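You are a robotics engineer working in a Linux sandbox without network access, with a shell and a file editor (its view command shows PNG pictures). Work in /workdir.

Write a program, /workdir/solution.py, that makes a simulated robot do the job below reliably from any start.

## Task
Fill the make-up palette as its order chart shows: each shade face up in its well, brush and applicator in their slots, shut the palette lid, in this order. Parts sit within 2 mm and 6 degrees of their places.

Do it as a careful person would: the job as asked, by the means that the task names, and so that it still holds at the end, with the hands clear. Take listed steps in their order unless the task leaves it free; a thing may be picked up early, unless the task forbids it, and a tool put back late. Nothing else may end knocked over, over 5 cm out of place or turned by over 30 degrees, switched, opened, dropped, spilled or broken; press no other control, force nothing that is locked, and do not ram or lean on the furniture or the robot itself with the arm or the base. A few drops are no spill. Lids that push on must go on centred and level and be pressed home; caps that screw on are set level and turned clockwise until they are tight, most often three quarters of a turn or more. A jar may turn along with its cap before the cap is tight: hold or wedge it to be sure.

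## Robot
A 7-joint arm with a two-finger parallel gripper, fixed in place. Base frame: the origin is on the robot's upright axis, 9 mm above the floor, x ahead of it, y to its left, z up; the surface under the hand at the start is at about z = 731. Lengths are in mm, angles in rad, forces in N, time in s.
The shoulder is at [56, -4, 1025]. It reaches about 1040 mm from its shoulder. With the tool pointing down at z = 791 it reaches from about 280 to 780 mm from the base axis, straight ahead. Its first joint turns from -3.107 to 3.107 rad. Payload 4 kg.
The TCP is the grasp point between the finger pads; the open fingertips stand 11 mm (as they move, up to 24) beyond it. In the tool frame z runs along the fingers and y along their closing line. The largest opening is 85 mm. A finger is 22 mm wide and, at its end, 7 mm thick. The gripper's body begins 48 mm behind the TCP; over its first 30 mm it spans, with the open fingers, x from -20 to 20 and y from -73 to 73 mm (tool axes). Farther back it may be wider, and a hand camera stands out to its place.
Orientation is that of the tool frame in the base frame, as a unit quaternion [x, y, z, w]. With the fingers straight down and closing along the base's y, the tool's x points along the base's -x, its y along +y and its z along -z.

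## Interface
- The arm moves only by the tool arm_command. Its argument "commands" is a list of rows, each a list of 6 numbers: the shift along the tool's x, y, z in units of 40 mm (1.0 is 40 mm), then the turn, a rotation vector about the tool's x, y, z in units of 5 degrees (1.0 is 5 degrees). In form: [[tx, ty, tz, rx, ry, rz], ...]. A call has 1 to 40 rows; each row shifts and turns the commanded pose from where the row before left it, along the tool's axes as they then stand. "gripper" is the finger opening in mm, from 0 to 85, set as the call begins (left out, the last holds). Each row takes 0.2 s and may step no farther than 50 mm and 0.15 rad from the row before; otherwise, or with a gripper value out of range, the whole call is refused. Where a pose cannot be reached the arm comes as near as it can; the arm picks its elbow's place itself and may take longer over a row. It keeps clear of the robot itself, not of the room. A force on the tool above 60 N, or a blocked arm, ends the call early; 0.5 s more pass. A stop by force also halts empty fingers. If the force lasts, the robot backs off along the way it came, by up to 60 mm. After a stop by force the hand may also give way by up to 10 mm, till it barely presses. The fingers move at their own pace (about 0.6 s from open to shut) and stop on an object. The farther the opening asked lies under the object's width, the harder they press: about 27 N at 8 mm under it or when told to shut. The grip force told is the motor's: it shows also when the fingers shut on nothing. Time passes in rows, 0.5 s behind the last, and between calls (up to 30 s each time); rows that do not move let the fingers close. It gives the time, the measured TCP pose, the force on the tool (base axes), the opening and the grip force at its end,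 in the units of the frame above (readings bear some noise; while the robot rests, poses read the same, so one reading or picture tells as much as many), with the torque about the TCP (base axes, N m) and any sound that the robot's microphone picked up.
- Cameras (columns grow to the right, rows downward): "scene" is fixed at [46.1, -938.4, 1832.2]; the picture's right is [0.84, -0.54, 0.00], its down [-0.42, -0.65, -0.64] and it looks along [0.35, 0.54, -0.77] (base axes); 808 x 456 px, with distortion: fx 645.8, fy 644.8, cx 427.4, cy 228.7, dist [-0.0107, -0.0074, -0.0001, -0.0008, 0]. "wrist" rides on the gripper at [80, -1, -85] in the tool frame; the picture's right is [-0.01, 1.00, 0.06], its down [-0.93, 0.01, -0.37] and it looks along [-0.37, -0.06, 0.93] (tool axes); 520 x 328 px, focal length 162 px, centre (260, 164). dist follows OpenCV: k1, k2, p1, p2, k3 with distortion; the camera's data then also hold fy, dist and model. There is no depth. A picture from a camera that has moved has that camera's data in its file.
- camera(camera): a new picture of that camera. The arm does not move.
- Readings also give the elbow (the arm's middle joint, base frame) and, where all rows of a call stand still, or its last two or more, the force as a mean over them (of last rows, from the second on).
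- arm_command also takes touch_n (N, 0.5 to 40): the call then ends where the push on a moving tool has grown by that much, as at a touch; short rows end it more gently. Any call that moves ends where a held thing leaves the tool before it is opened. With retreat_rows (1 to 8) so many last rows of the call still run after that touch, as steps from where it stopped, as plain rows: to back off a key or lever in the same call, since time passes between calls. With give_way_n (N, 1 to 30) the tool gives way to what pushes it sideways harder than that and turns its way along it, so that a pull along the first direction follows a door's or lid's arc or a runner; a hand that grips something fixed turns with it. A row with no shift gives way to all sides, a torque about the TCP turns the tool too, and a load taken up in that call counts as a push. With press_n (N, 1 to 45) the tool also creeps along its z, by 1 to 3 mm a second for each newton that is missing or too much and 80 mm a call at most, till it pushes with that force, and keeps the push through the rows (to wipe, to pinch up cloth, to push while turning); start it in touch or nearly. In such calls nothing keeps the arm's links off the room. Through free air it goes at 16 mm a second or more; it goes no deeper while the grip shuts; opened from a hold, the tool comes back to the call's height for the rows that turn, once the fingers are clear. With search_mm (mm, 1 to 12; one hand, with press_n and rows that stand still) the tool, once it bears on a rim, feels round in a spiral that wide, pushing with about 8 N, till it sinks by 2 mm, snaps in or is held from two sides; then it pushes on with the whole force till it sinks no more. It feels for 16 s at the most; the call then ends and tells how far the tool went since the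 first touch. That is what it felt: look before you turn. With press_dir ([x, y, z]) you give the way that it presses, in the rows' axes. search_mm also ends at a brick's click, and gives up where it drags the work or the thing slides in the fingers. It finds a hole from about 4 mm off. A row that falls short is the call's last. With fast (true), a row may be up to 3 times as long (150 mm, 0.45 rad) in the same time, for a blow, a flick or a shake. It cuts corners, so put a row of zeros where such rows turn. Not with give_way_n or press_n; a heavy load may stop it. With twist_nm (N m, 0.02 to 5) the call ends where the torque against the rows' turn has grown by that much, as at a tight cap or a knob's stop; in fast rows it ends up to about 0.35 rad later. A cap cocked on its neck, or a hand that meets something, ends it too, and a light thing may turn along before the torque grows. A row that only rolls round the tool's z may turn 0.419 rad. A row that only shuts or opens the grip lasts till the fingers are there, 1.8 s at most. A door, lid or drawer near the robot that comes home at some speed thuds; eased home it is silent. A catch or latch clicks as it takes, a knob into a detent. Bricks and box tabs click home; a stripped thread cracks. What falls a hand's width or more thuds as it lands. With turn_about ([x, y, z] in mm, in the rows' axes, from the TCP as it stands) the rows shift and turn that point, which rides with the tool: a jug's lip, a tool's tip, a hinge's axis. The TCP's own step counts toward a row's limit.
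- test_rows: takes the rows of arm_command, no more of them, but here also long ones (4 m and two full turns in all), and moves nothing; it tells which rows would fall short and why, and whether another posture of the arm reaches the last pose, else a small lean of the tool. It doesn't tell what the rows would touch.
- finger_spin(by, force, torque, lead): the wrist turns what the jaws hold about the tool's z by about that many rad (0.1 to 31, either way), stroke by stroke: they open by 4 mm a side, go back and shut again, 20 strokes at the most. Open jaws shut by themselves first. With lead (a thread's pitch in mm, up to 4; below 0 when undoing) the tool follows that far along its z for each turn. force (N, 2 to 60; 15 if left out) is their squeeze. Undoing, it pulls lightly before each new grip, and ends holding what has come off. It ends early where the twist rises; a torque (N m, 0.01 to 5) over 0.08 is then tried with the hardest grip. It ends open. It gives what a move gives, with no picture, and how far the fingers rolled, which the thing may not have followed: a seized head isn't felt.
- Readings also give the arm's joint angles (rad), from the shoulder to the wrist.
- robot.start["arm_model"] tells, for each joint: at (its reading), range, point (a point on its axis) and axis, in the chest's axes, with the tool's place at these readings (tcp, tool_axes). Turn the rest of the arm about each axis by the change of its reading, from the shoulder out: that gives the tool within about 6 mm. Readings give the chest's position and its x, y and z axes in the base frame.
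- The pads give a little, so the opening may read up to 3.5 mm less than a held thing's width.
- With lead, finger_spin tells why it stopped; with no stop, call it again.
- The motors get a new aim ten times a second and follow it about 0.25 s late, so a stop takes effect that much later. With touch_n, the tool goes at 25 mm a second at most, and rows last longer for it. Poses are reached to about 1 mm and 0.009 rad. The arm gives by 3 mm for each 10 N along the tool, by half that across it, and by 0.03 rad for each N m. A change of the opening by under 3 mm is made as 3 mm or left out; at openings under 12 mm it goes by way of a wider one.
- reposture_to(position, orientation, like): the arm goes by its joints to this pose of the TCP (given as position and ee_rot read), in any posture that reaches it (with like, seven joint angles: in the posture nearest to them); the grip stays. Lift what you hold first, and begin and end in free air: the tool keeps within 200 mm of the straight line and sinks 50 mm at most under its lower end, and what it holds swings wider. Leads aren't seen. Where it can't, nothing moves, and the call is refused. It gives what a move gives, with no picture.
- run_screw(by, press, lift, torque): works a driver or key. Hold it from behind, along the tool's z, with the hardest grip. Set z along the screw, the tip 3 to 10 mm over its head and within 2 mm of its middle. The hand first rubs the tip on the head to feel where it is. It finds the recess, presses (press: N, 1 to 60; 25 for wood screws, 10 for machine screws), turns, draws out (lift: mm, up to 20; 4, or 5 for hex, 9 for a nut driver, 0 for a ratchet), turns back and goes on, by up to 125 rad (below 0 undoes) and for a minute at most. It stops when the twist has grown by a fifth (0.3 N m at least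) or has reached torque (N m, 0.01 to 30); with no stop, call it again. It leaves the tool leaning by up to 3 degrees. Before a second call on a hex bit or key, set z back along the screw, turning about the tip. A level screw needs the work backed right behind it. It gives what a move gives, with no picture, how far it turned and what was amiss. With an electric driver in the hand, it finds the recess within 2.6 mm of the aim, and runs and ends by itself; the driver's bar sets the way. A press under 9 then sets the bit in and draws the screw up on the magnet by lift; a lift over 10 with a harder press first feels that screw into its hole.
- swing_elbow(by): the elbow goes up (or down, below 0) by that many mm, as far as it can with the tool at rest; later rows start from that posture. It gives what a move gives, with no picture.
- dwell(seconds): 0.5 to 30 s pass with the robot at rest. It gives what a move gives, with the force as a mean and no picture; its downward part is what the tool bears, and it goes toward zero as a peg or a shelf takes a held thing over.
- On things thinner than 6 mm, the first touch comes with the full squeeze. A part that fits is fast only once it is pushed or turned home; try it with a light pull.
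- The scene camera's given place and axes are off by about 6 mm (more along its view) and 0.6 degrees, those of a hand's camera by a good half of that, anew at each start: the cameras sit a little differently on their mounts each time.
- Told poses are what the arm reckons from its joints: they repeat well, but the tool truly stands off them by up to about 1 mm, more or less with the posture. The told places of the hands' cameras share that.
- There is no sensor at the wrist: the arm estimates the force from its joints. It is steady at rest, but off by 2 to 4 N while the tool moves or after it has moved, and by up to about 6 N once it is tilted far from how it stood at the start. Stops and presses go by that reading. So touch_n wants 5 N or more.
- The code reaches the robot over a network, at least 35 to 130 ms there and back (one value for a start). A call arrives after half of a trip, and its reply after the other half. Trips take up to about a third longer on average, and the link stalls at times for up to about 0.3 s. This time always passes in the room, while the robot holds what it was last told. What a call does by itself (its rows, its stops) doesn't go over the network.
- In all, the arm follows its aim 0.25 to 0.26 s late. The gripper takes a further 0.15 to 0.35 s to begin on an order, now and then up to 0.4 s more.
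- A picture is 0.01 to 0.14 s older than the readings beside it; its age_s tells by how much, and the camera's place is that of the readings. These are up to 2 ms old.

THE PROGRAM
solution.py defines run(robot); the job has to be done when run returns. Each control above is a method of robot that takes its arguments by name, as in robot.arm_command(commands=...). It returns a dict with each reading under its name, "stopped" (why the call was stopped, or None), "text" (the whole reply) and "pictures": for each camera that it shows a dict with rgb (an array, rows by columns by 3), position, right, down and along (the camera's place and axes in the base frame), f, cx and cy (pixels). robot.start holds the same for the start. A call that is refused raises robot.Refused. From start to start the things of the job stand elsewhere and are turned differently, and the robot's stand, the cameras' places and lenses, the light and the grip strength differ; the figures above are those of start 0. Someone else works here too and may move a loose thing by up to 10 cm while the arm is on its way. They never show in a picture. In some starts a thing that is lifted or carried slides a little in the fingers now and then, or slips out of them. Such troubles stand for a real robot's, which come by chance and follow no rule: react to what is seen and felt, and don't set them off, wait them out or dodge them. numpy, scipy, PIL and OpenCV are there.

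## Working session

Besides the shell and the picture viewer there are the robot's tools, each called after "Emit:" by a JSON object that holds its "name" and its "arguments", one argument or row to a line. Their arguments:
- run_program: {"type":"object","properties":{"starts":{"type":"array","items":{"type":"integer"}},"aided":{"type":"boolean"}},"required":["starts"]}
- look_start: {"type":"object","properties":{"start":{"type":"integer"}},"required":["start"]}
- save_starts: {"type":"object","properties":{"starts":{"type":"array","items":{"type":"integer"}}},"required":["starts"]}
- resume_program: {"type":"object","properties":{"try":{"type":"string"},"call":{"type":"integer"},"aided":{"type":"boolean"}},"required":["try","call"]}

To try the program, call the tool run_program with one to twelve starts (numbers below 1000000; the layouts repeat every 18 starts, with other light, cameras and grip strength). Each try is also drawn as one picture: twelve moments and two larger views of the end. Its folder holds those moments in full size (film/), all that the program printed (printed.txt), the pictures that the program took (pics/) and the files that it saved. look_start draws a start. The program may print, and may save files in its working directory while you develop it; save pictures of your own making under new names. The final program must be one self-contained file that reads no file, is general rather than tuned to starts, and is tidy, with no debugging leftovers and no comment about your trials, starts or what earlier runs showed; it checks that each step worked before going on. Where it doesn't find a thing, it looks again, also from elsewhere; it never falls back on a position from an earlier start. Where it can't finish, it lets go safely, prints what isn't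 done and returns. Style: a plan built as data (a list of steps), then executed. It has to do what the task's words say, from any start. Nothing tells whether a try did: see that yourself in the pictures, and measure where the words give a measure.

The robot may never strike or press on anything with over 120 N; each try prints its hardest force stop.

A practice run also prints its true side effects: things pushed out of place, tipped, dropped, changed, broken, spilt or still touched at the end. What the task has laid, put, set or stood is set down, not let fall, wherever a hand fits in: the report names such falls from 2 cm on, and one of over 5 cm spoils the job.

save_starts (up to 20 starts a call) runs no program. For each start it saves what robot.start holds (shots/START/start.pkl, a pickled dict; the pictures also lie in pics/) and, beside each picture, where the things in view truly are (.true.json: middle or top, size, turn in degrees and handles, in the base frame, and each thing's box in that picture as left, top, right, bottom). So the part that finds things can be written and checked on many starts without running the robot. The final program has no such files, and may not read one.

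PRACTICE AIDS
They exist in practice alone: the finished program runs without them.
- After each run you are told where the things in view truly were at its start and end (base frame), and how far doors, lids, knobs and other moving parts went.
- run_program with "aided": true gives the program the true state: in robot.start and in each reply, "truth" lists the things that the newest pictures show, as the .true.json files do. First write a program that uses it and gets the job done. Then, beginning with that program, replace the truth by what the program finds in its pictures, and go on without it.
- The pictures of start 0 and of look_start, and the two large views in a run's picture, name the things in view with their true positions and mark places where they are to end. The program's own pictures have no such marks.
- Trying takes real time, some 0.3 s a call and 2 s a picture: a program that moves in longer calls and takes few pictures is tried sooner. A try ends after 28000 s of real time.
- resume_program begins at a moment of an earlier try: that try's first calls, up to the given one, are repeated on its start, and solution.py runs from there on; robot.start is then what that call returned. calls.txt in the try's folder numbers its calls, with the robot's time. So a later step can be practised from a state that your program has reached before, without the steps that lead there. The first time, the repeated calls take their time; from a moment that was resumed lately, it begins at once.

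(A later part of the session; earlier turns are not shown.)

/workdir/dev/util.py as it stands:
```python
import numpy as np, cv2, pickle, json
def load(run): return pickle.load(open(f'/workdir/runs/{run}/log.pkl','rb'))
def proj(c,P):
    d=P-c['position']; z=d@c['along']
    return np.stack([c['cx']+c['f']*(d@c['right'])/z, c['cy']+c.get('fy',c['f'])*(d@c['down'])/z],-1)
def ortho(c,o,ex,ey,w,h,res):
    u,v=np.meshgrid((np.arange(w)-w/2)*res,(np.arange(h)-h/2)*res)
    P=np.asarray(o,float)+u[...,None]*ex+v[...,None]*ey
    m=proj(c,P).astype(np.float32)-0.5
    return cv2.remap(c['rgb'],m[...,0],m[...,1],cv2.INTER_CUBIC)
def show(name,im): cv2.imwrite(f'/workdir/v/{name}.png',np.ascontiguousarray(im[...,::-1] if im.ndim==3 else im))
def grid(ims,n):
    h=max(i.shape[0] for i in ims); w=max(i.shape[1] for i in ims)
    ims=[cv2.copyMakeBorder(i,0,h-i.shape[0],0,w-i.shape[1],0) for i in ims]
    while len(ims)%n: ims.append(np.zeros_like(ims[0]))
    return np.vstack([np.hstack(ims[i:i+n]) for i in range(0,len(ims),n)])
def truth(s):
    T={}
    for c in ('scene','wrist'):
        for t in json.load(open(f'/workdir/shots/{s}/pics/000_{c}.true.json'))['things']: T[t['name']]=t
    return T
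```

View /workdir/v/a.png

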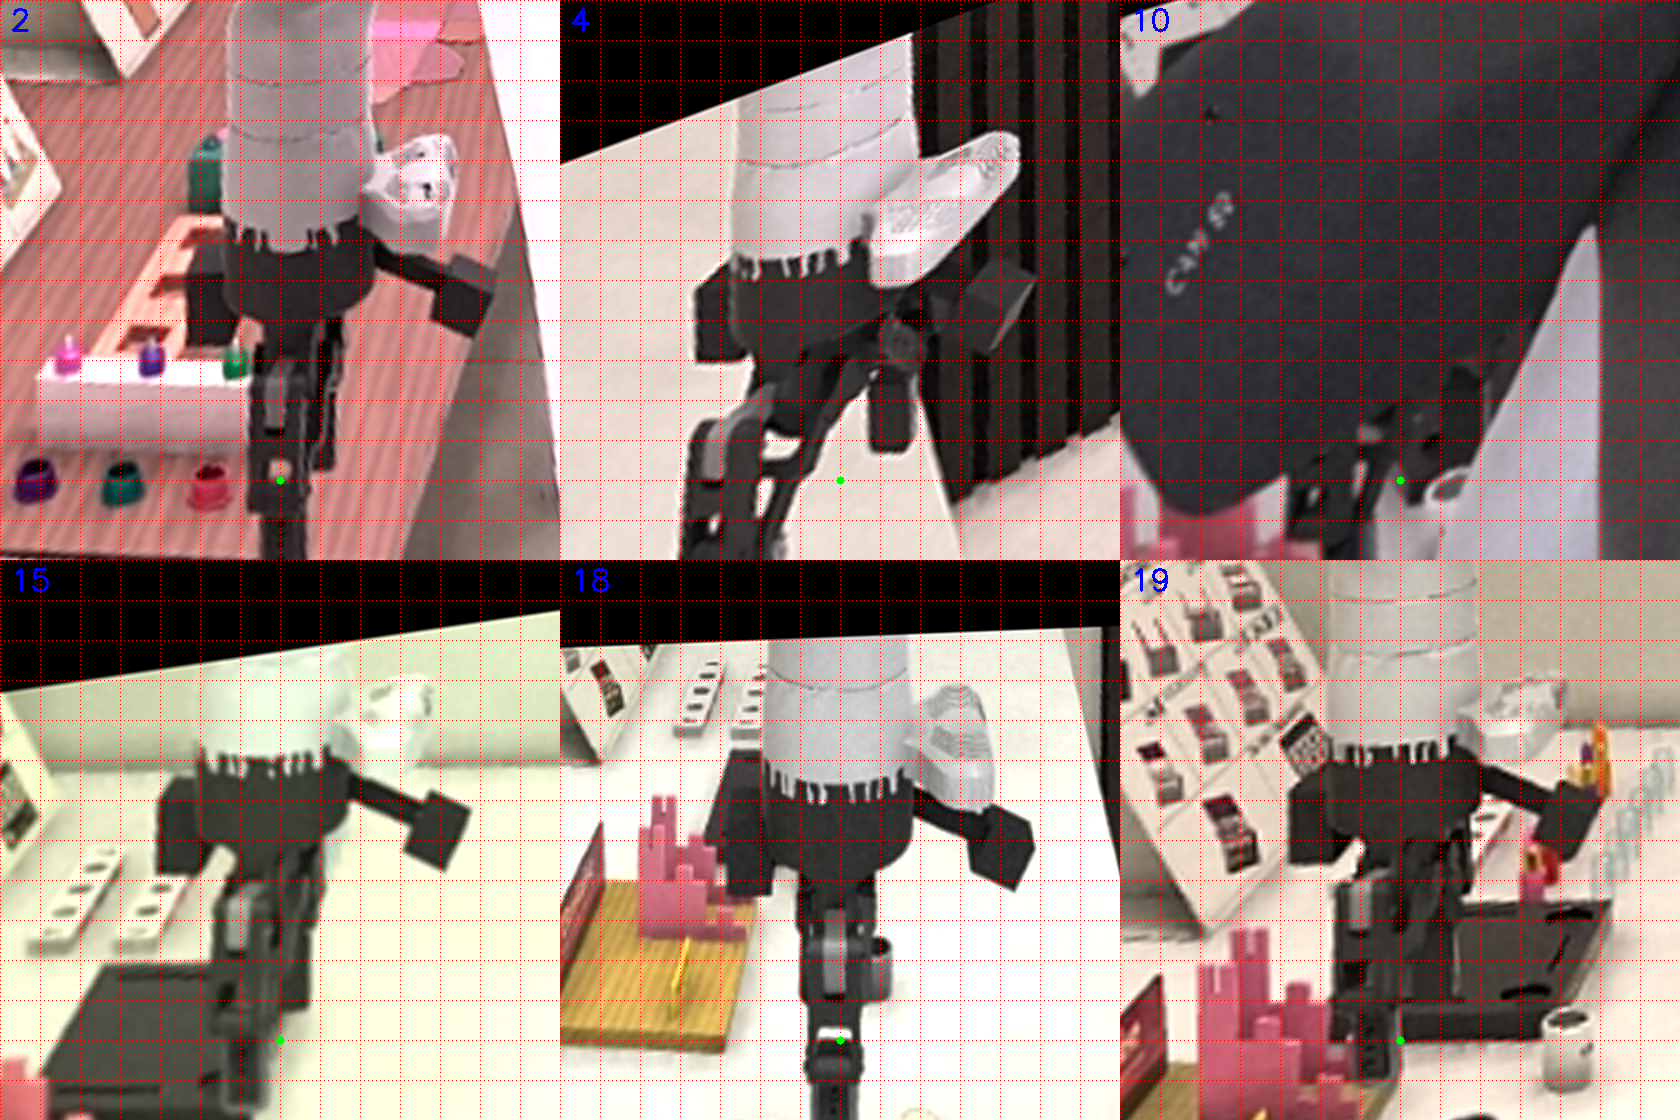

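```bash
cd /workdir; cat > dev/p0_head.py <<'EOF'
import numpy as np
import cv2
from scipy.spatial.transform import Rotation

UP = np.array([0.0, 0.0, 1.0])
DOWN = np.diag([-1.0, 1.0, -1.0])


def pose(point, yaw=0.0, tilt=0.0, roll=0.0):
    return np.array([point[0], point[1], point[2], yaw, tilt, roll], float)


def axes(p):
    return Rotation.from_euler("ZYX", np.asarray(p)[..., 3:] * [1, -1, 1]).as_matrix() @ DOWN
EOF
cat dev/p0_head.py - > solution.py <<'EOF'
import pickle
def run(robot):
    log=[robot.start]
    st={'aim':pose([450,0,1050])}
    d=robot.reposture_to(position=[450,0,1050],orientation=[0,1,0,0],like=[-0.8,0.7,-1.6,1.55,-2.45,-1.6,-0.8]); print(d['joint angles'],d['clock'],d['position'],d['stopped'])
    def go(t,**kw):
        a=st['aim']; n=max(1,int(np.ceil(max(np.linalg.norm(t[:3]-a[:3])/45,np.abs(t[3:]-a[3:]).sum()/0.14))))
        P=np.linspace(a,t,n+1); R=axes(P)
        rows=[[*(R[i].T@(P[i+1,:3]-P[i,:3])/40),*(np.degrees(Rotation.from_matrix(R[i].T@R[i+1]).as_rotvec())/5)] for i in range(n)]+[[0]*6]
        d=robot.arm_command(commands=np.array(rows).tolist(),**kw); st['aim']=t; st['d']=d
        if 'out of reach' in d['text'] or d['stopped']: print(d['text'])
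        print((np.array(d['position'])-t[:3]).round(1),d['joint angles'])
    def cam(c='wrist'):
        d=robot.camera(camera=c); d['at']=st['d']; log.append(d)
    r=np.radians
    for az,rad,tilt in ((0,420,0),(45,420,0),(42,680,15),(14,680,15),(-14,680,15),(-42,680,15),(-45,420,0)):
        go(pose([rad*np.cos(r(az)),rad*np.sin(r(az)),1010],r(az),r(tilt))); cam()
    T={t['name']:t for d in log for t in d['truth']}
    lid=T['palette lid']; ax=np.array(lid['axis']); n=np.array([ax[1],-ax[0],0]); n/=np.linalg.norm(n); yaw=np.arctan2(n[1],n[0])
    c=np.array(lid['pivot'])-62*n; u=np.array([n[1],-n[0],0])
    for (du,dv,h,dy,tilt) in ((0,10,200,0,0),(0,-30,110,-70,0),(0,-30,110,70,0),(0,-40,110,0,25),(0,0,70,0,0)):
        go(pose(c+du*u+dv*n+h*UP,yaw+r(dy),r(tilt))); cam()
    pickle.dump(log,open('log.pkl','wb'))
    print(' '*3000)
EOF
```

```text
(no output)
```

Emit:
{"name": "run_program", "arguments": {
  "starts": [2,4,7,12,13,17],
  "aided": true
}}

```text
start 2: the program ran to its end; ended at 45 s after 25 calls; force stops 0; side effects: none; picture: runs/008_start2/film.png
truly, at the start (base frame, mm): cream eyeshadow middle [740.0, 67.0, 748.0], turned -116.0 degrees; gold eyeshadow middle [484.0, 68.0, 748.0], turned -121.0 degrees; orange eyeshadow middle [426.0, -40.0, 748.0], turned -119.0 degrees; pink eyeshadow middle [418.0, 177.0, 748.0], turned -10.0 degrees; red eyeshadow middle [361.0, 201.0, 748.0], turned -165.0 degrees; purple eyeshadow middle [466.0, 323.0, 748.0], turned 35.0 degrees; teal eyeshadow middle [397.0, 468.0, 748.0], turned 58.0 degrees; brown eyeshadow middle [658.0, -147.0, 748.0], turned 71.0 degrees; black eyeshadow middle [696.0, 267.0, 748.0], turned -135.0 degrees; pink blusher middle [743.0, -33.0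, 748.0], turned -143.0 degrees; brown bronzer middle [322.0, 417.0, 748.0], turned 1.0 degrees; eye brush middle [529.0, -16.0, 747.0], turned -67.0 degrees; sponge applicator middle [528.0, -159.0, 747.0], turned -79.0 degrees; palette lid middle [685.0, 205.0, 808.0], turned to 125.0 degrees (shut 0.0, open 125.0); palette case middle [580.0, 197.0, 753.0], turned -86.0 degrees
truly, at the end (base frame, mm): cream eyeshadow middle [740.0, 67.0, 748.0], turned -116.0 degrees; gold eyeshadow middle [484.0, 68.0, 748.0], turned -121.0 degrees; orange eyeshadow middle [426.0, -40.0, 748.0], turned -119.0 degrees; pink eyeshadow middle [418.0, 177.0, 748.0], turned -10.0 degrees; red eyeshadow middle [361.0, 201.0, 748.0], turned -165.0 degrees; purple eyeshadow middle [466.0, 323.0, 748.0], turned 35.0 degrees; brown eyeshadow middle [658.0, -147.0, 748.0], turned 71.0 degrees; black eyeshadow middle [696.0, 267.0, 748.0], turned -135.0 degrees; pink blusher middle [743.0, -33.0, 748.0], turned -143.0 degrees; eye brush middle [529.0, -16.0, 747.0], turned -67.0 degrees; sponge applicator middle [528.0, -159.0, 747.0], turned -79.0 degrees; palette lid middle [685.0, 205.0, 808.0], turned to 125.0 degrees (shut 0.0, open 125.0); palette case middle [580.0, 197.0, 753.0], turned -86.0 degrees; blue eyeshadow middle [571.0, 44.0, 748.0], turned -52.0 degrees; green eyeshadow middle [653.0, 426.0, 748.0], turned -62.0 degrees; palette order chart middle [902.0, 321.0, 877.0], turned -88.0 degrees
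truly, parts that move: palette lid turns from 0 (shut) to 125 (open) degrees: 125 at the start, 125 to 125 on the way, 125 at the end

start 4: the program ran to its end; ended at 48 s after 25 calls; force stops 0; side effects: none; picture: runs/008_start4/film.png
truly, at the start (base frame, mm): cream eyeshadow middle [739.0, -112.0, 739.0], turned 132.0 degrees; gold eyeshadow middle [328.0, 214.0, 739.0], turned 146.0 degrees; orange eyeshadow middle [621.0, 457.0, 739.0], turned -88.0 degrees; pink eyeshadow middle [765.0, 118.0, 739.0], turned -125.0 degrees; red eyeshadow middle [474.0, 396.0, 739.0], turned -157.0 degrees; purple eyeshadow middle [504.0, 156.0, 739.0], turned -18.0 degrees; teal eyeshadow middle [430.0, 496.0, 739.0], turned -57.0 degrees; brown eyeshadow middle [562.0, 90.0, 739.0], turned -150.0 degrees; black eyeshadow middle [521.0, 341.0, 739.0], turned 131.0 degrees; pink blusher middle [461.0, 632.0, 739.0], turned 134.0 degrees; brown bronzer middle [517.0, 571.0, 739.0], turned 139.0 degrees; eye brush middle [712.0, -3.0, 738.0], turned -36.0 degrees; sponge applicator middle [764.0, -11.0, 738.0], turned -73.0 degrees; palette lid middle [719.0, 308.0, 804.0], turned to 118.1 degrees (shut 0.0, open 125.0); blue eyeshadow middle [656.0, 85.0, 739.0], turned -70.0 degrees; palette case middle [644.0, 242.0, 744.0], turned -49.0 degrees
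truly, at the end (base frame, mm): cream eyeshadow middle [739.0, -112.0, 739.0], turned 132.0 degrees; gold eyeshadow middle [328.0, 214.0, 739.0], turned 146.0 degrees; orange eyeshadow middle [621.0, 457.0, 739.0], turned -88.0 degrees; pink eyeshadow middle [765.0, 118.0, 739.0], turned -125.0 degrees; red eyeshadow middle [474.0, 396.0, 739.0], turned -157.0 degrees; purple eyeshadow middle [504.0, 156.0, 739.0], turned -18.0 degrees; teal eyeshadow middle [430.0, 496.0, 739.0], turned -57.0 degrees; brown eyeshadow middle [562.0, 90.0, 739.0], turned -150.0 degrees; black eyeshadow middle [521.0, 341.0, 739.0], turned 131.0 degrees; pink blusher middle [461.0, 632.0, 739.0], turned 134.0 degrees; brown bronzer middle [517.0, 571.0, 739.0], turned 139.0 degrees; eye brush middle [712.0, -3.0, 738.0], turned -36.0 degrees; sponge applicator middle [764.0, -11.0, 738.0], turned -73.0 degrees; palette lid middle [719.0, 308.0, 804.0], turned to 118.1 degrees (shut 0.0, open 125.0); palette case middle [644.0, 242.0, 744.0], turned -49.0 degrees; blue eyeshadow middle [656.0, 85.0, 739.0], turned -70.0 degrees
truly, parts that move: palette lid turns from 0 (shut) to 125 (open) degrees: 118.1 at the start, 118.1 to 118.1 on the way, 118.1 at the end

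start 7: the program ran to its end; ended at 45 s after 25 calls; force stops 0; side effects: none; picture: runs/008_start7/film.png
truly, at the start (base frame, mm): cream eyeshadow middle [427.0, 49.0, 739.0], turned -83.0 degrees; gold eyeshadow middle [761.0, 306.0, 739.0], turned -86.0 degrees; orange eyeshadow middle [783.0, 219.0, 739.0], turned -83.0 degrees; pink eyeshadow middle [342.0, 195.0, 739.0], turned -83.0 degrees; red eyeshadow middle [781.0, 146.0, 739.0], turned 59.0 degrees; purple eyeshadow middle [680.0, -142.0, 739.0], turned -161.0 degrees; teal eyeshadow middle [439.0, -33.0, 739.0], turned -126.0 degrees; brown eyeshadow middle [553.0, -183.0, 739.0], turned 60.0 degrees; black eyeshadow middle [608.0, 356.0, 739.0], turned 144.0 degrees; pink blusher middle [730.0, 103.0, 739.0], turned -128.0 degrees; brown bronzer middle [751.0, -114.0, 739.0], turned -168.0 degrees; eye brush middle [447.0, -156.0, 738.0], turned -131.0 degrees; sponge applicator middle [700.0, -240.0, 738.0], turned -60.0 degrees; palette lid middle [674.0, 56.0, 800.0], turned to 116.6 degrees (shut 0.0, open 125.0); blue eyeshadow middle [586.0, -132.0, 739.0], turned -71.0 degrees; grey swab cup middle [473.0, -513.0, 756.0], turned -36.0 degrees
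truly, at the end (base frame, mm): cream eyeshadow middle [427.0, 49.0, 739.0], turned -83.0 degrees; gold eyeshadow middle [761.0, 306.0, 739.0], turned -86.0 degrees; orange eyeshadow middle [783.0, 219.0, 739.0], turned -83.0 degrees; pink eyeshadow middle [342.0, 195.0, 739.0], turned -83.0 degrees; red eyeshadow middle [781.0, 146.0, 739.0], turned 59.0 degrees; purple eyeshadow middle [680.0, -142.0, 739.0], turned -161.0 degrees; teal eyeshadow middle [439.0, -33.0, 739.0], turned -126.0 degrees; brown eyeshadow middle [553.0, -183.0, 739.0], turned 60.0 degrees; black eyeshadow middle [608.0, 356.0, 739.0], turned 144.0 degrees; pink blusher middle [730.0, 103.0, 739.0], turned -128.0 degrees; brown bronzer middle [751.0, -114.0, 739.0], turned -168.0 degrees; eye brush middle [447.0, -156.0, 738.0], turned -131.0 degrees; sponge applicator middle [700.0, -240.0, 738.0], turned -60.0 degrees; palette lid middle [674.0, 56.0, 800.0], turned to 116.6 degrees (shut 0.0, open 125.0); palette case middle [584.0, 58.0, 744.0], turned -91.0 degrees; blue eyeshadow middle [586.0, -132.0, 739.0], turned -71.0 degrees
truly, parts that move: palette lid turns from 0 (shut) to 125 (open) degrees: 116.6 at the start, 116.6 to 116.6 on the way, 116.6 at the end

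start 12: the program crashed; ended at 0 s after 1 calls; force stops 0; side effects: none; picture: runs/008_start12/film.png
truly, at the start (base frame, mm): cream eyeshadow middle [484.0, -52.0, 739.0], turned -40.0 degrees; gold eyeshadow middle [460.0, 381.0, 739.0], turned -96.0 degrees; orange eyeshadow middle [660.0, 394.0, 739.0], turned 79.0 degrees; pink eyeshadow middle [440.0, 318.0, 739.0], turned -121.0 degrees; red eyeshadow middle [405.0, 476.0, 739.0], turned -8.0 degrees; purple eyeshadow middle [386.0, -41.0, 739.0], turned -51.0 degrees; teal eyeshadow middle [549.0, 568.0, 739.0], turned -128.0 degrees; brown eyeshadow middle [335.0, -110.0, 739.0], turned 26.0 degrees; black eyeshadow middle [642.0, 331.0, 739.0], turned -94.0 degrees; pink blusher middle [775.0, 45.0, 739.0], turned -40.0 degrees; brown bronzer middle [695.0, 469.0, 739.0], turned -118.0 degrees; eye brush middle [606.0, 1.0, 738.0], turned -98.0 degrees; sponge applicator middle [574.0, -133.0, 747.0], turned -92.0 degrees; palette lid middle [651.0, 201.0, 800.0], turned to 125.0 degrees (shut 0.0, open 125.0); price ticket middle [628.0, -287.0, 761.0], turned -89.0 degrees; grey swab cup middle [515.0, -393.0, 755.0], turned -83.0 degrees
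truly, at the end (base frame, mm): cream eyeshadow middle [484.0, -52.0, 739.0], turned -40.0 degrees; gold eyeshadow middle [460.0, 381.0, 739.0], turned -96.0 degrees; orange eyeshadow middle [660.0, 394.0, 739.0], turned 79.0 degrees; pink eyeshadow middle [440.0, 318.0, 739.0], turned -121.0 degrees; red eyeshadow middle [405.0, 476.0, 739.0], turned -8.0 degrees; purple eyeshadow middle [386.0, -41.0, 739.0], turned -51.0 degrees; teal eyeshadow middle [549.0, 568.0, 739.0], turned -128.0 degrees; brown eyeshadow middle [335.0, -110.0, 739.0], turned 26.0 degrees; black eyeshadow middle [642.0, 331.0, 739.0], turned -94.0 degrees; pink blusher middle [775.0, 45.0, 739.0], turned -40.0 degrees; brown bronzer middle [695.0, 469.0, 739.0], turned -118.0 degrees; eye brush middle [606.0, 1.0, 738.0], turned -98.0 degrees; sponge applicator middle [574.0, -133.0, 747.0], turned -92.0 degrees; palette lid middle [651.0, 201.0, 800.0], turned to 125.0 degrees (shut 0.0, open 125.0); price ticket middle [628.0, -287.0, 761.0], turned -89.0 degrees; grey swab cup middle [515.0, -393.0, 755.0], turned -83.0 degrees
truly, parts that move: palette lid turns from 0 (shut) to 125 (open) degrees: 125 at the start, 125 to 125 on the way, 125 at the end
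Traceback (most recent call last):
  File "solution.py", line 19, in run
    d=robot.reposture_to(position=[450,0,1050],orientation=[0,1,0,0],like=[-0.8,0.7,-1.6,1.55,-2.45,-1.6,-0.8]); print(d['joint angles'],d['clock'],d['position'],d['stopped'])
Refused: it found no way there; nothing moved

start 13: the program ran to its end; ended at 44 s after 25 calls; force stops 0; side effects: none; picture: runs/008_start13/film.png
truly, at the start (base frame, mm): cream eyeshadow middle [496.0, 149.0, 737.0], turned 148.0 degrees; gold eyeshadow middle [588.0, 480.0, 737.0], turned 22.0 degrees; orange eyeshadow middle [801.0, -33.0, 737.0], turned 20.0 degrees; pink eyeshadow middle [729.0, -43.0, 737.0], turned -13.0 degrees; red eyeshadow middle [419.0, 250.0, 737.0], turned -38.0 degrees; purple eyeshadow middle [621.0, -29.0, 737.0], turned -59.0 degrees; teal eyeshadow middle [728.0, 429.0, 737.0], turned 125.0 degrees; brown eyeshadow middle [502.0, 225.0, 737.0], turned 72.0 degrees; black eyeshadow middle [599.0, 368.0, 737.0], turned 171.0 degrees; pink blusher middle [405.0, 81.0, 737.0], turned 66.0 degrees; brown bronzer middle [608.0, 534.0, 737.0], turned -111.0 degrees; eye brush middle [656.0, -107.0, 743.0], turned -49.0 degrees; sponge applicator middle [636.0, -196.0, 736.0], turned -81.0 degrees; palette lid middle [697.0, 173.0, 803.0], turned to 112.2 degrees (shut 0.0, open 125.0); palette case middle [607.0, 167.0, 742.0], turned -86.0 degrees; blue eyeshadow middle [530.0, 10.0, 737.0], turned -139.0 degrees
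truly, at the end (base frame, mm): cream eyeshadow middle [496.0, 149.0, 737.0], turned 148.0 degrees; gold eyeshadow middle [588.0, 480.0, 737.0], turned 22.0 degrees; orange eyeshadow middle [801.0, -33.0, 737.0], turned 20.0 degrees; pink eyeshadow middle [729.0, -43.0, 737.0], turned -13.0 degrees; red eyeshadow middle [419.0, 250.0, 737.0], turned -38.0 degrees; purple eyeshadow middle [621.0, -29.0, 737.0], turned -59.0 degrees; teal eyeshadow middle [728.0, 429.0, 737.0], turned 125.0 degrees; brown eyeshadow middle [502.0, 225.0, 737.0], turned 72.0 degrees; black eyeshadow middle [599.0, 368.0, 737.0], turned 171.0 degrees; pink blusher middle [405.0, 81.0, 737.0], turned 66.0 degrees; brown bronzer middle [608.0, 534.0, 737.0], turned -111.0 degrees; eye brush middle [656.0, -107.0, 743.0], turned -49.0 degrees; sponge applicator middle [636.0, -196.0, 736.0], turned -81.0 degrees; palette lid middle [697.0, 173.0, 803.0], turned to 112.2 degrees (shut 0.0, open 125.0); palette case middle [607.0, 167.0, 742.0], turned -86.0 degrees; blue eyeshadow middle [530.0, 10.0, 737.0], turned -139.0 degrees
truly, parts that move: palette lid turns from 0 (shut) to 125 (open) degrees: 112.2 at the start, 112.2 to 112.2 on the way, 112.2 at the end

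start 17: the program ran to its end; ended at 46 s after 25 calls; force stops 0; side effects: none; picture: runs/008_start17/film.png
truly, at the start (base frame, mm): cream eyeshadow middle [719.0, 170.0, 746.0], turned 172.0 degrees; gold eyeshadow middle [679.0, -490.0, 746.0], turned -36.0 degrees; orange eyeshadow middle [672.0, 245.0, 746.0], turned 81.0 degrees; pink eyeshadow middle [472.0, -61.0, 746.0], turned 70.0 degrees; red eyeshadow middle [752.0, -190.0, 746.0], turned -175.0 degrees; purple eyeshadow middle [641.0, 37.0, 746.0], turned -7.0 degrees; teal eyeshadow middle [526.0, 42.0, 746.0], turned -160.0 degrees; brown eyeshadow middle [485.0, -153.0, 746.0], turned -122.0 degrees; black eyeshadow middle [665.0, -361.0, 746.0], turned 75.0 degrees; pink blusher middle [828.0, 53.0, 746.0], turned 13.0 degrees; brown bronzer middle [438.0, 121.0, 746.0], turned -118.0 degrees; eye brush middle [712.0, -417.0, 745.0], turned -69.0 degrees; sponge applicator middle [607.0, -353.0, 745.0], turned -68.0 degrees; palette lid middle [698.0, -139.0, 808.0], turned to 113.3 degrees (shut 0.0, open 125.0); blue eyeshadow middle [606.0, -276.0, 746.0], turned -75.0 degrees
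truly, at the end (base frame, mm): cream eyeshadow middle [719.0, 170.0, 746.0], turned 172.0 degrees; gold eyeshadow middle [679.0, -490.0, 746.0], turned -36.0 degrees; orange eyeshadow middle [672.0, 245.0, 746.0], turned 81.0 degrees; pink eyeshadow middle [472.0, -61.0, 746.0], turned 70.0 degrees; red eyeshadow middle [752.0, -190.0, 746.0], turned -175.0 degrees; purple eyeshadow middle [641.0, 37.0, 746.0], turned -7.0 degrees; teal eyeshadow middle [526.0, 42.0, 746.0], turned -160.0 degrees; brown eyeshadow middle [485.0, -153.0, 746.0], turned -122.0 degrees; black eyeshadow middle [665.0, -361.0, 746.0], turned 75.0 degrees; pink blusher middle [828.0, 53.0, 746.0], turned 13.0 degrees; brown bronzer middle [438.0, 121.0, 746.0], turned -118.0 degrees; eye brush middle [712.0, -417.0, 745.0], turned -69.0 degrees; sponge applicator middle [607.0, -353.0, 745.0], turned -68.0 degrees; palette lid middle [698.0, -139.0, 808.0], turned to 113.3 degrees (shut 0.0, open 125.0); palette case middle [612.0, -131.0, 751.0], turned -95.0 degrees; blue eyeshadow middle [606.0, -276.0, 746.0], turned -75.0 degrees
truly, parts that move: palette lid turns from 0 (shut) to 125 (open) degrees: 113.3 at the start, 113.3 to 113.3 on the way, 113.3 at the end
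```

```bash
cd /workdir/dev; head -14 ../runs/008_start4/printed.txt; python3 -c "
from util import *
L=load('008_start13')
show('a',grid([d['pictures']['wrist']['rgb'] for d in L[1:]],3))
for s in (2,4,7,13,17):
    T={t['name']:t for d in load(f'008_start{s}') for t in d['truth']}
    print(s,[ (n,t['centre'],t.get('size'),t.get('yaw'),t.get('foot_top_z')) for n,t in T.items() if not any(k in n for k in ('eye','blush','bronz','applic','lid'))])
"
```

```text
[-0.885, 0.675, -1.587, 1.59, -2.464, -1.567, -0.709] 17.4 [449.8, 0.2, 1050.2] None
[-0.1 -0.4 -0.2] [-0.962, 0.686, -1.62, 1.773, -2.447, -1.447, -0.773]
[-0.3 -0.2 -0.2] [-0.007, 0.654, -1.51, 1.714, -2.478, -1.422, -0.815]
[ 0.5 -0.  -0.6] [0.326, 0.915, -1.244, 1.091, -2.149, -1.412, -0.6]
[ 0.1 -0.4  0.4] [-0.237, 0.871, -1.218, 1.162, -2.199, -1.363, -0.571]
[-0.3  0.2  0.5] [-0.775, 0.857, -1.19, 1.168, -2.238, -1.339, -0.511]
[-0.7  0.4  1. ] [-1.269, 0.871, -1.152, 1.1, -2.258, -1.349, -0.429]
[-0.5  0.2  0.4] [-1.803, 0.579, -1.421, 1.719, -2.553, -1.363, -0.511]
[-0.2  0.7  0.3] [0.115, 1.098, -1.148, 0.716, -2.187, -1.681, -0.038]
[-0.1 -0.7  0.1] [-0.014, 1.059, -0.979, 1.117, -2.306, -1.344, -1.356]
[ 0.1 -0.6 -0.6] [-0.072, 1.21, -1.318, 1.11, -2.005, -1.52, 0.963]
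[-0.5  0.3 -0.2] [-0.365, 1.03, -1.216, 1.681, -1.89, -0.82, -0.513]
[-0.6  0.3 -0.4] [0.021, 1.218, -1.112, 1.002, -2.122, -1.407, -0.168]
                                                                                                                                                                                                                                                                                                                                                                                                                                                                                                                                                                                                                                                                                                                                                                                                                                                                                                                                                                                                                                                                                                                                                                                                                                                                                                                                                                                                                                                                                                                                                                                                                                                                                                                                                                                                                                                                                                                                                                                                                                                                                                                                                                                                                                                                                                                                                    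                                                                                                                                                                                                                                                                                                                                                                                                                                                                                                                                                                                                                                                                                                                                                                    
2 [('palette case', [580.0, 197.0, 753.0], [194.0, 122.0, 11.0], -86.0, [748.0, 759.0]), ('price ticket', [689.0, -276.0, 774.0], [75.0, 3.0, 43.0], -86.0, [752.0, 795.0]), ('stepped side panel', [701.0, -361.0, 814.0], [6.0, 118.0, 133.0], -86.0, [748.0, 881.0]), ('white swab cup', [548.0, -403.0, 765.0], [34.0, 34.0, 43.0], -85.0, [744.0, 787.0]), ('grey swab cup', [540.0, -332.0, 765.0], [34.0, 34.0, 43.0], -45.0, [744.0, 787.0])]
4 [('palette case', [644.0, 242.0, 744.0], [193.0, 122.0, 11.0], -49.0, [739.0, 750.0]), ('palette order chart', [801.0, 529.0, 872.0], [434.0, 199.0, 274.0], -58.0, [735.0, 1009.0]), ('grey swab cup', [955.0, -181.0, 757.0], [36.0, 36.0, 45.0], -66.0, [735.0, 780.0])]
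7 [('grey swab cup', [473.0, -513.0, 756.0], [35.0, 35.0, 42.0], -36.0, [735.0, 777.0]), ('palette case', [584.0, 58.0, 744.0], [179.0, 113.0, 10.0], -91.0, [739.0, 750.0]), ('palette order chart', [919.0, -41.0, 870.0], [427.0, 196.0, 270.0], -87.0, [735.0, 1005.0]), ('white swab cup', [546.0, -525.0, 756.0], [35.0, 35.0, 42.0], -141.0, [735.0, 777.0])]
13 [('palette case', [607.0, 167.0, 742.0], [187.0, 118.0, 11.0], -86.0, [737.0, 748.0]), ('palette order chart', [914.0, 206.0, 857.0], [395.0, 181.0, 249.0], -79.0, [733.0, 982.0]), ('price ticket', [713.0, -309.0, 762.0], [74.0, 3.0, 42.0], -86.0, [741.0, 783.0]), ('stepped side panel', [724.0, -392.0, 802.0], [6.0, 116.0, 130.0], -86.0, [737.0, 867.0]), ('white swab cup', [560.0, -442.0, 753.0], [37.0, 37.0, 40.0], -107.0, [733.0, 773.0]), ('grey swab cup', [565.0, -351.0, 753.0], [37.0, 37.0, 40.0], -138.0, [733.0, 773.0])]
17 [('palette case', [612.0, -131.0, 751.0], [177.0, 112.0, 10.0], -95.0, [746.0, 756.0]), ('grey swab cup', [512.0, -647.0, 762.0], [37.0, 37.0, 40.0], -105.0, [742.0, 782.0]), ('price ticket', [642.0, -618.0, 771.0], [72.0, 3.0, 41.0], -95.0, [750.0, 792.0])]
```

View /workdir/v/a.png

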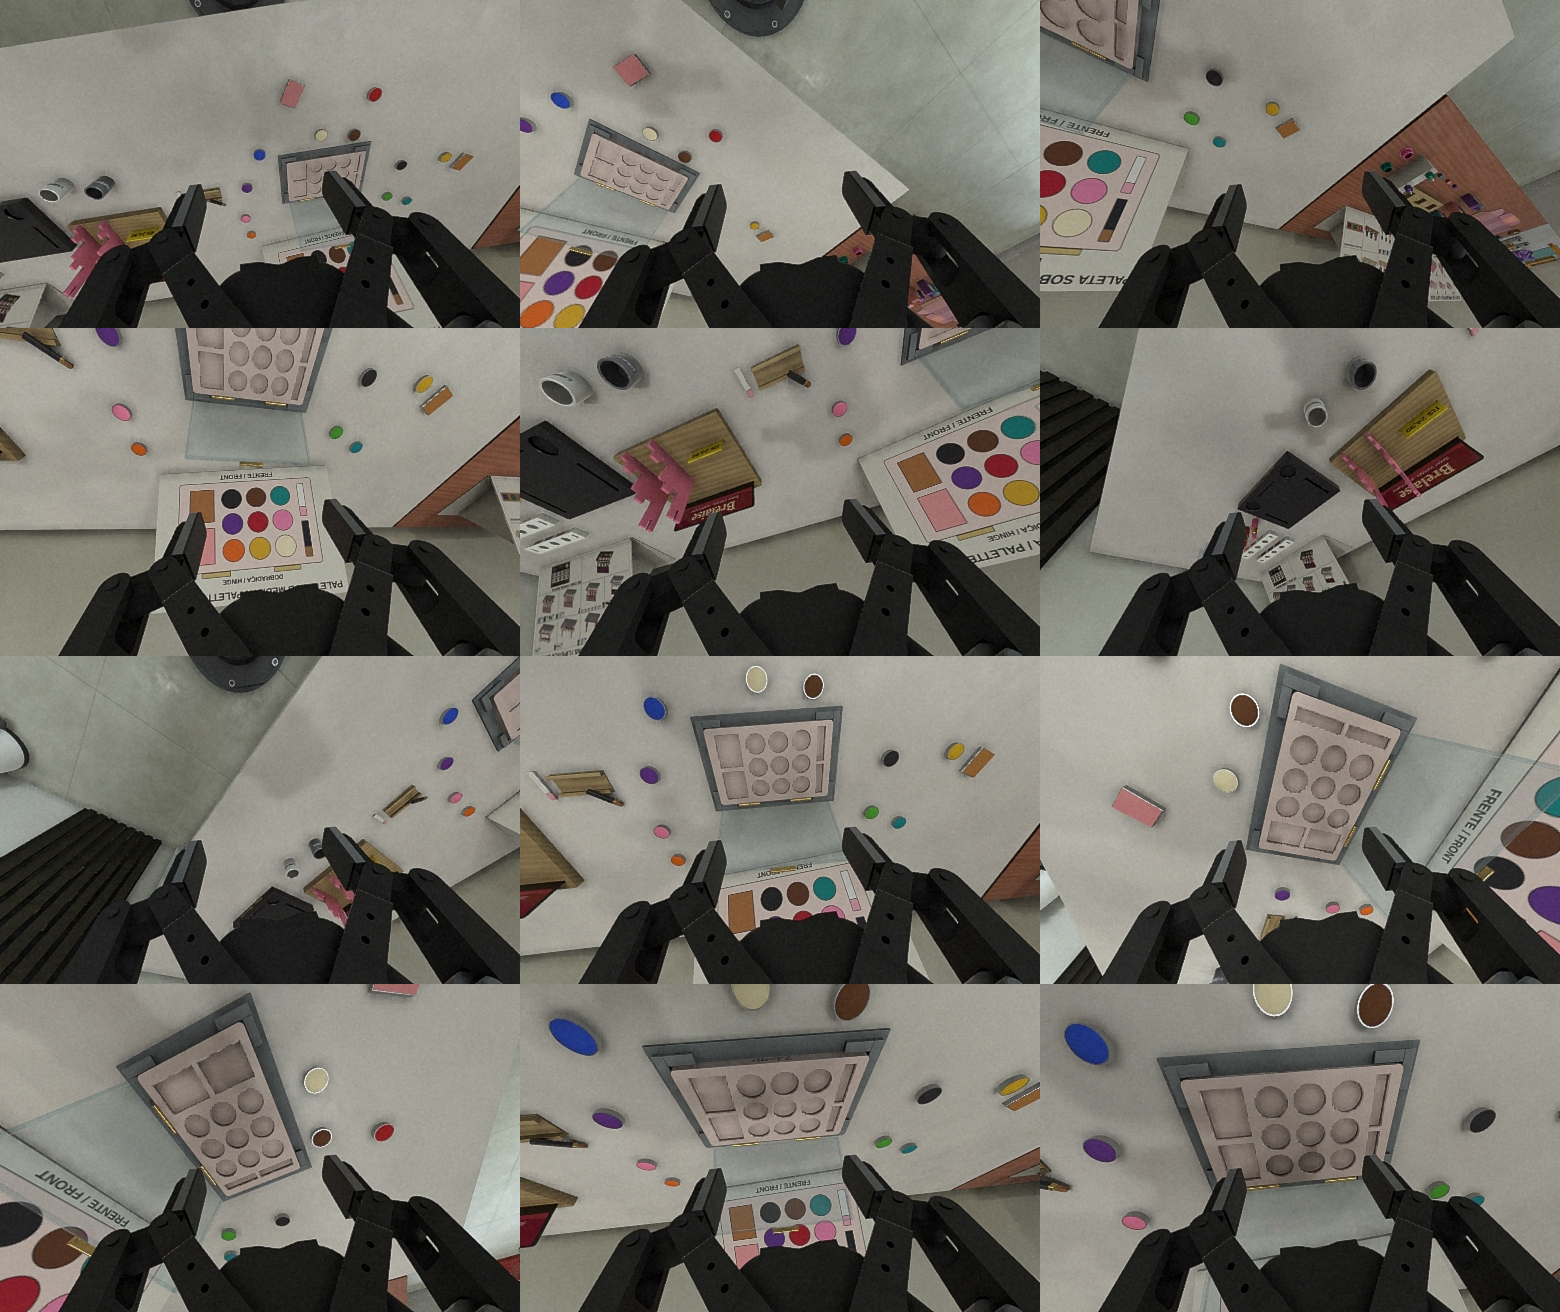

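```bash
cd /workdir; python3 - <<'EOF'
s=open('solution.py').read()
s=s.replace("like=[-0.8,0.7,-1.6,1.55,-2.45,-1.6,-0.8])","like=[-0.8*k,0.7,-1.6*k,1.55,-2.45*k,-1.6,-0.8*k])").replace("    log=[robot.start]\n","    log=[robot.start]; k=float(np.sign(robot.start['joint angles'][6]))\n")
open('solution.py','w').write(s)
EOF
cd dev; python3 -c "
import pickle,os
for s in sorted(map(int,os.listdir('../shots'))):
    q=pickle.load(open(f'../shots/{s}/start.pkl','rb'))['joint angles']
    if q[1]<0 or abs(q[2])>1 or q[5]<0 or abs(q[6])<2: print(s,q)
"
```

```text
0 [-0.77, 0.724, -1.642, 1.513, 0.724, 1.662, 2.327]
4 [-0.63, 0.679, -1.199, 1.381, 0.628, 1.494, 2.609]
5 [-0.745, 0.709, -1.63, 1.501, 0.709, 1.662, 2.316]
6 [-0.681, 0.393, -1.417, 1.513, 0.387, 1.566, 2.414]
8 [-0.466, 0.382, -1.105, 1.368, 0.34, 1.592, 2.541]
9 [-0.531, 0.497, -1.086, 1.428, 0.438, 1.477, 2.597]
11 [2.15, -0.616, 1.419, 1.573, 0.611, 1.656, 2.436]
16 [-0.557, 0.422, -1.173, 1.459, 0.387, 1.515, 2.534]
```

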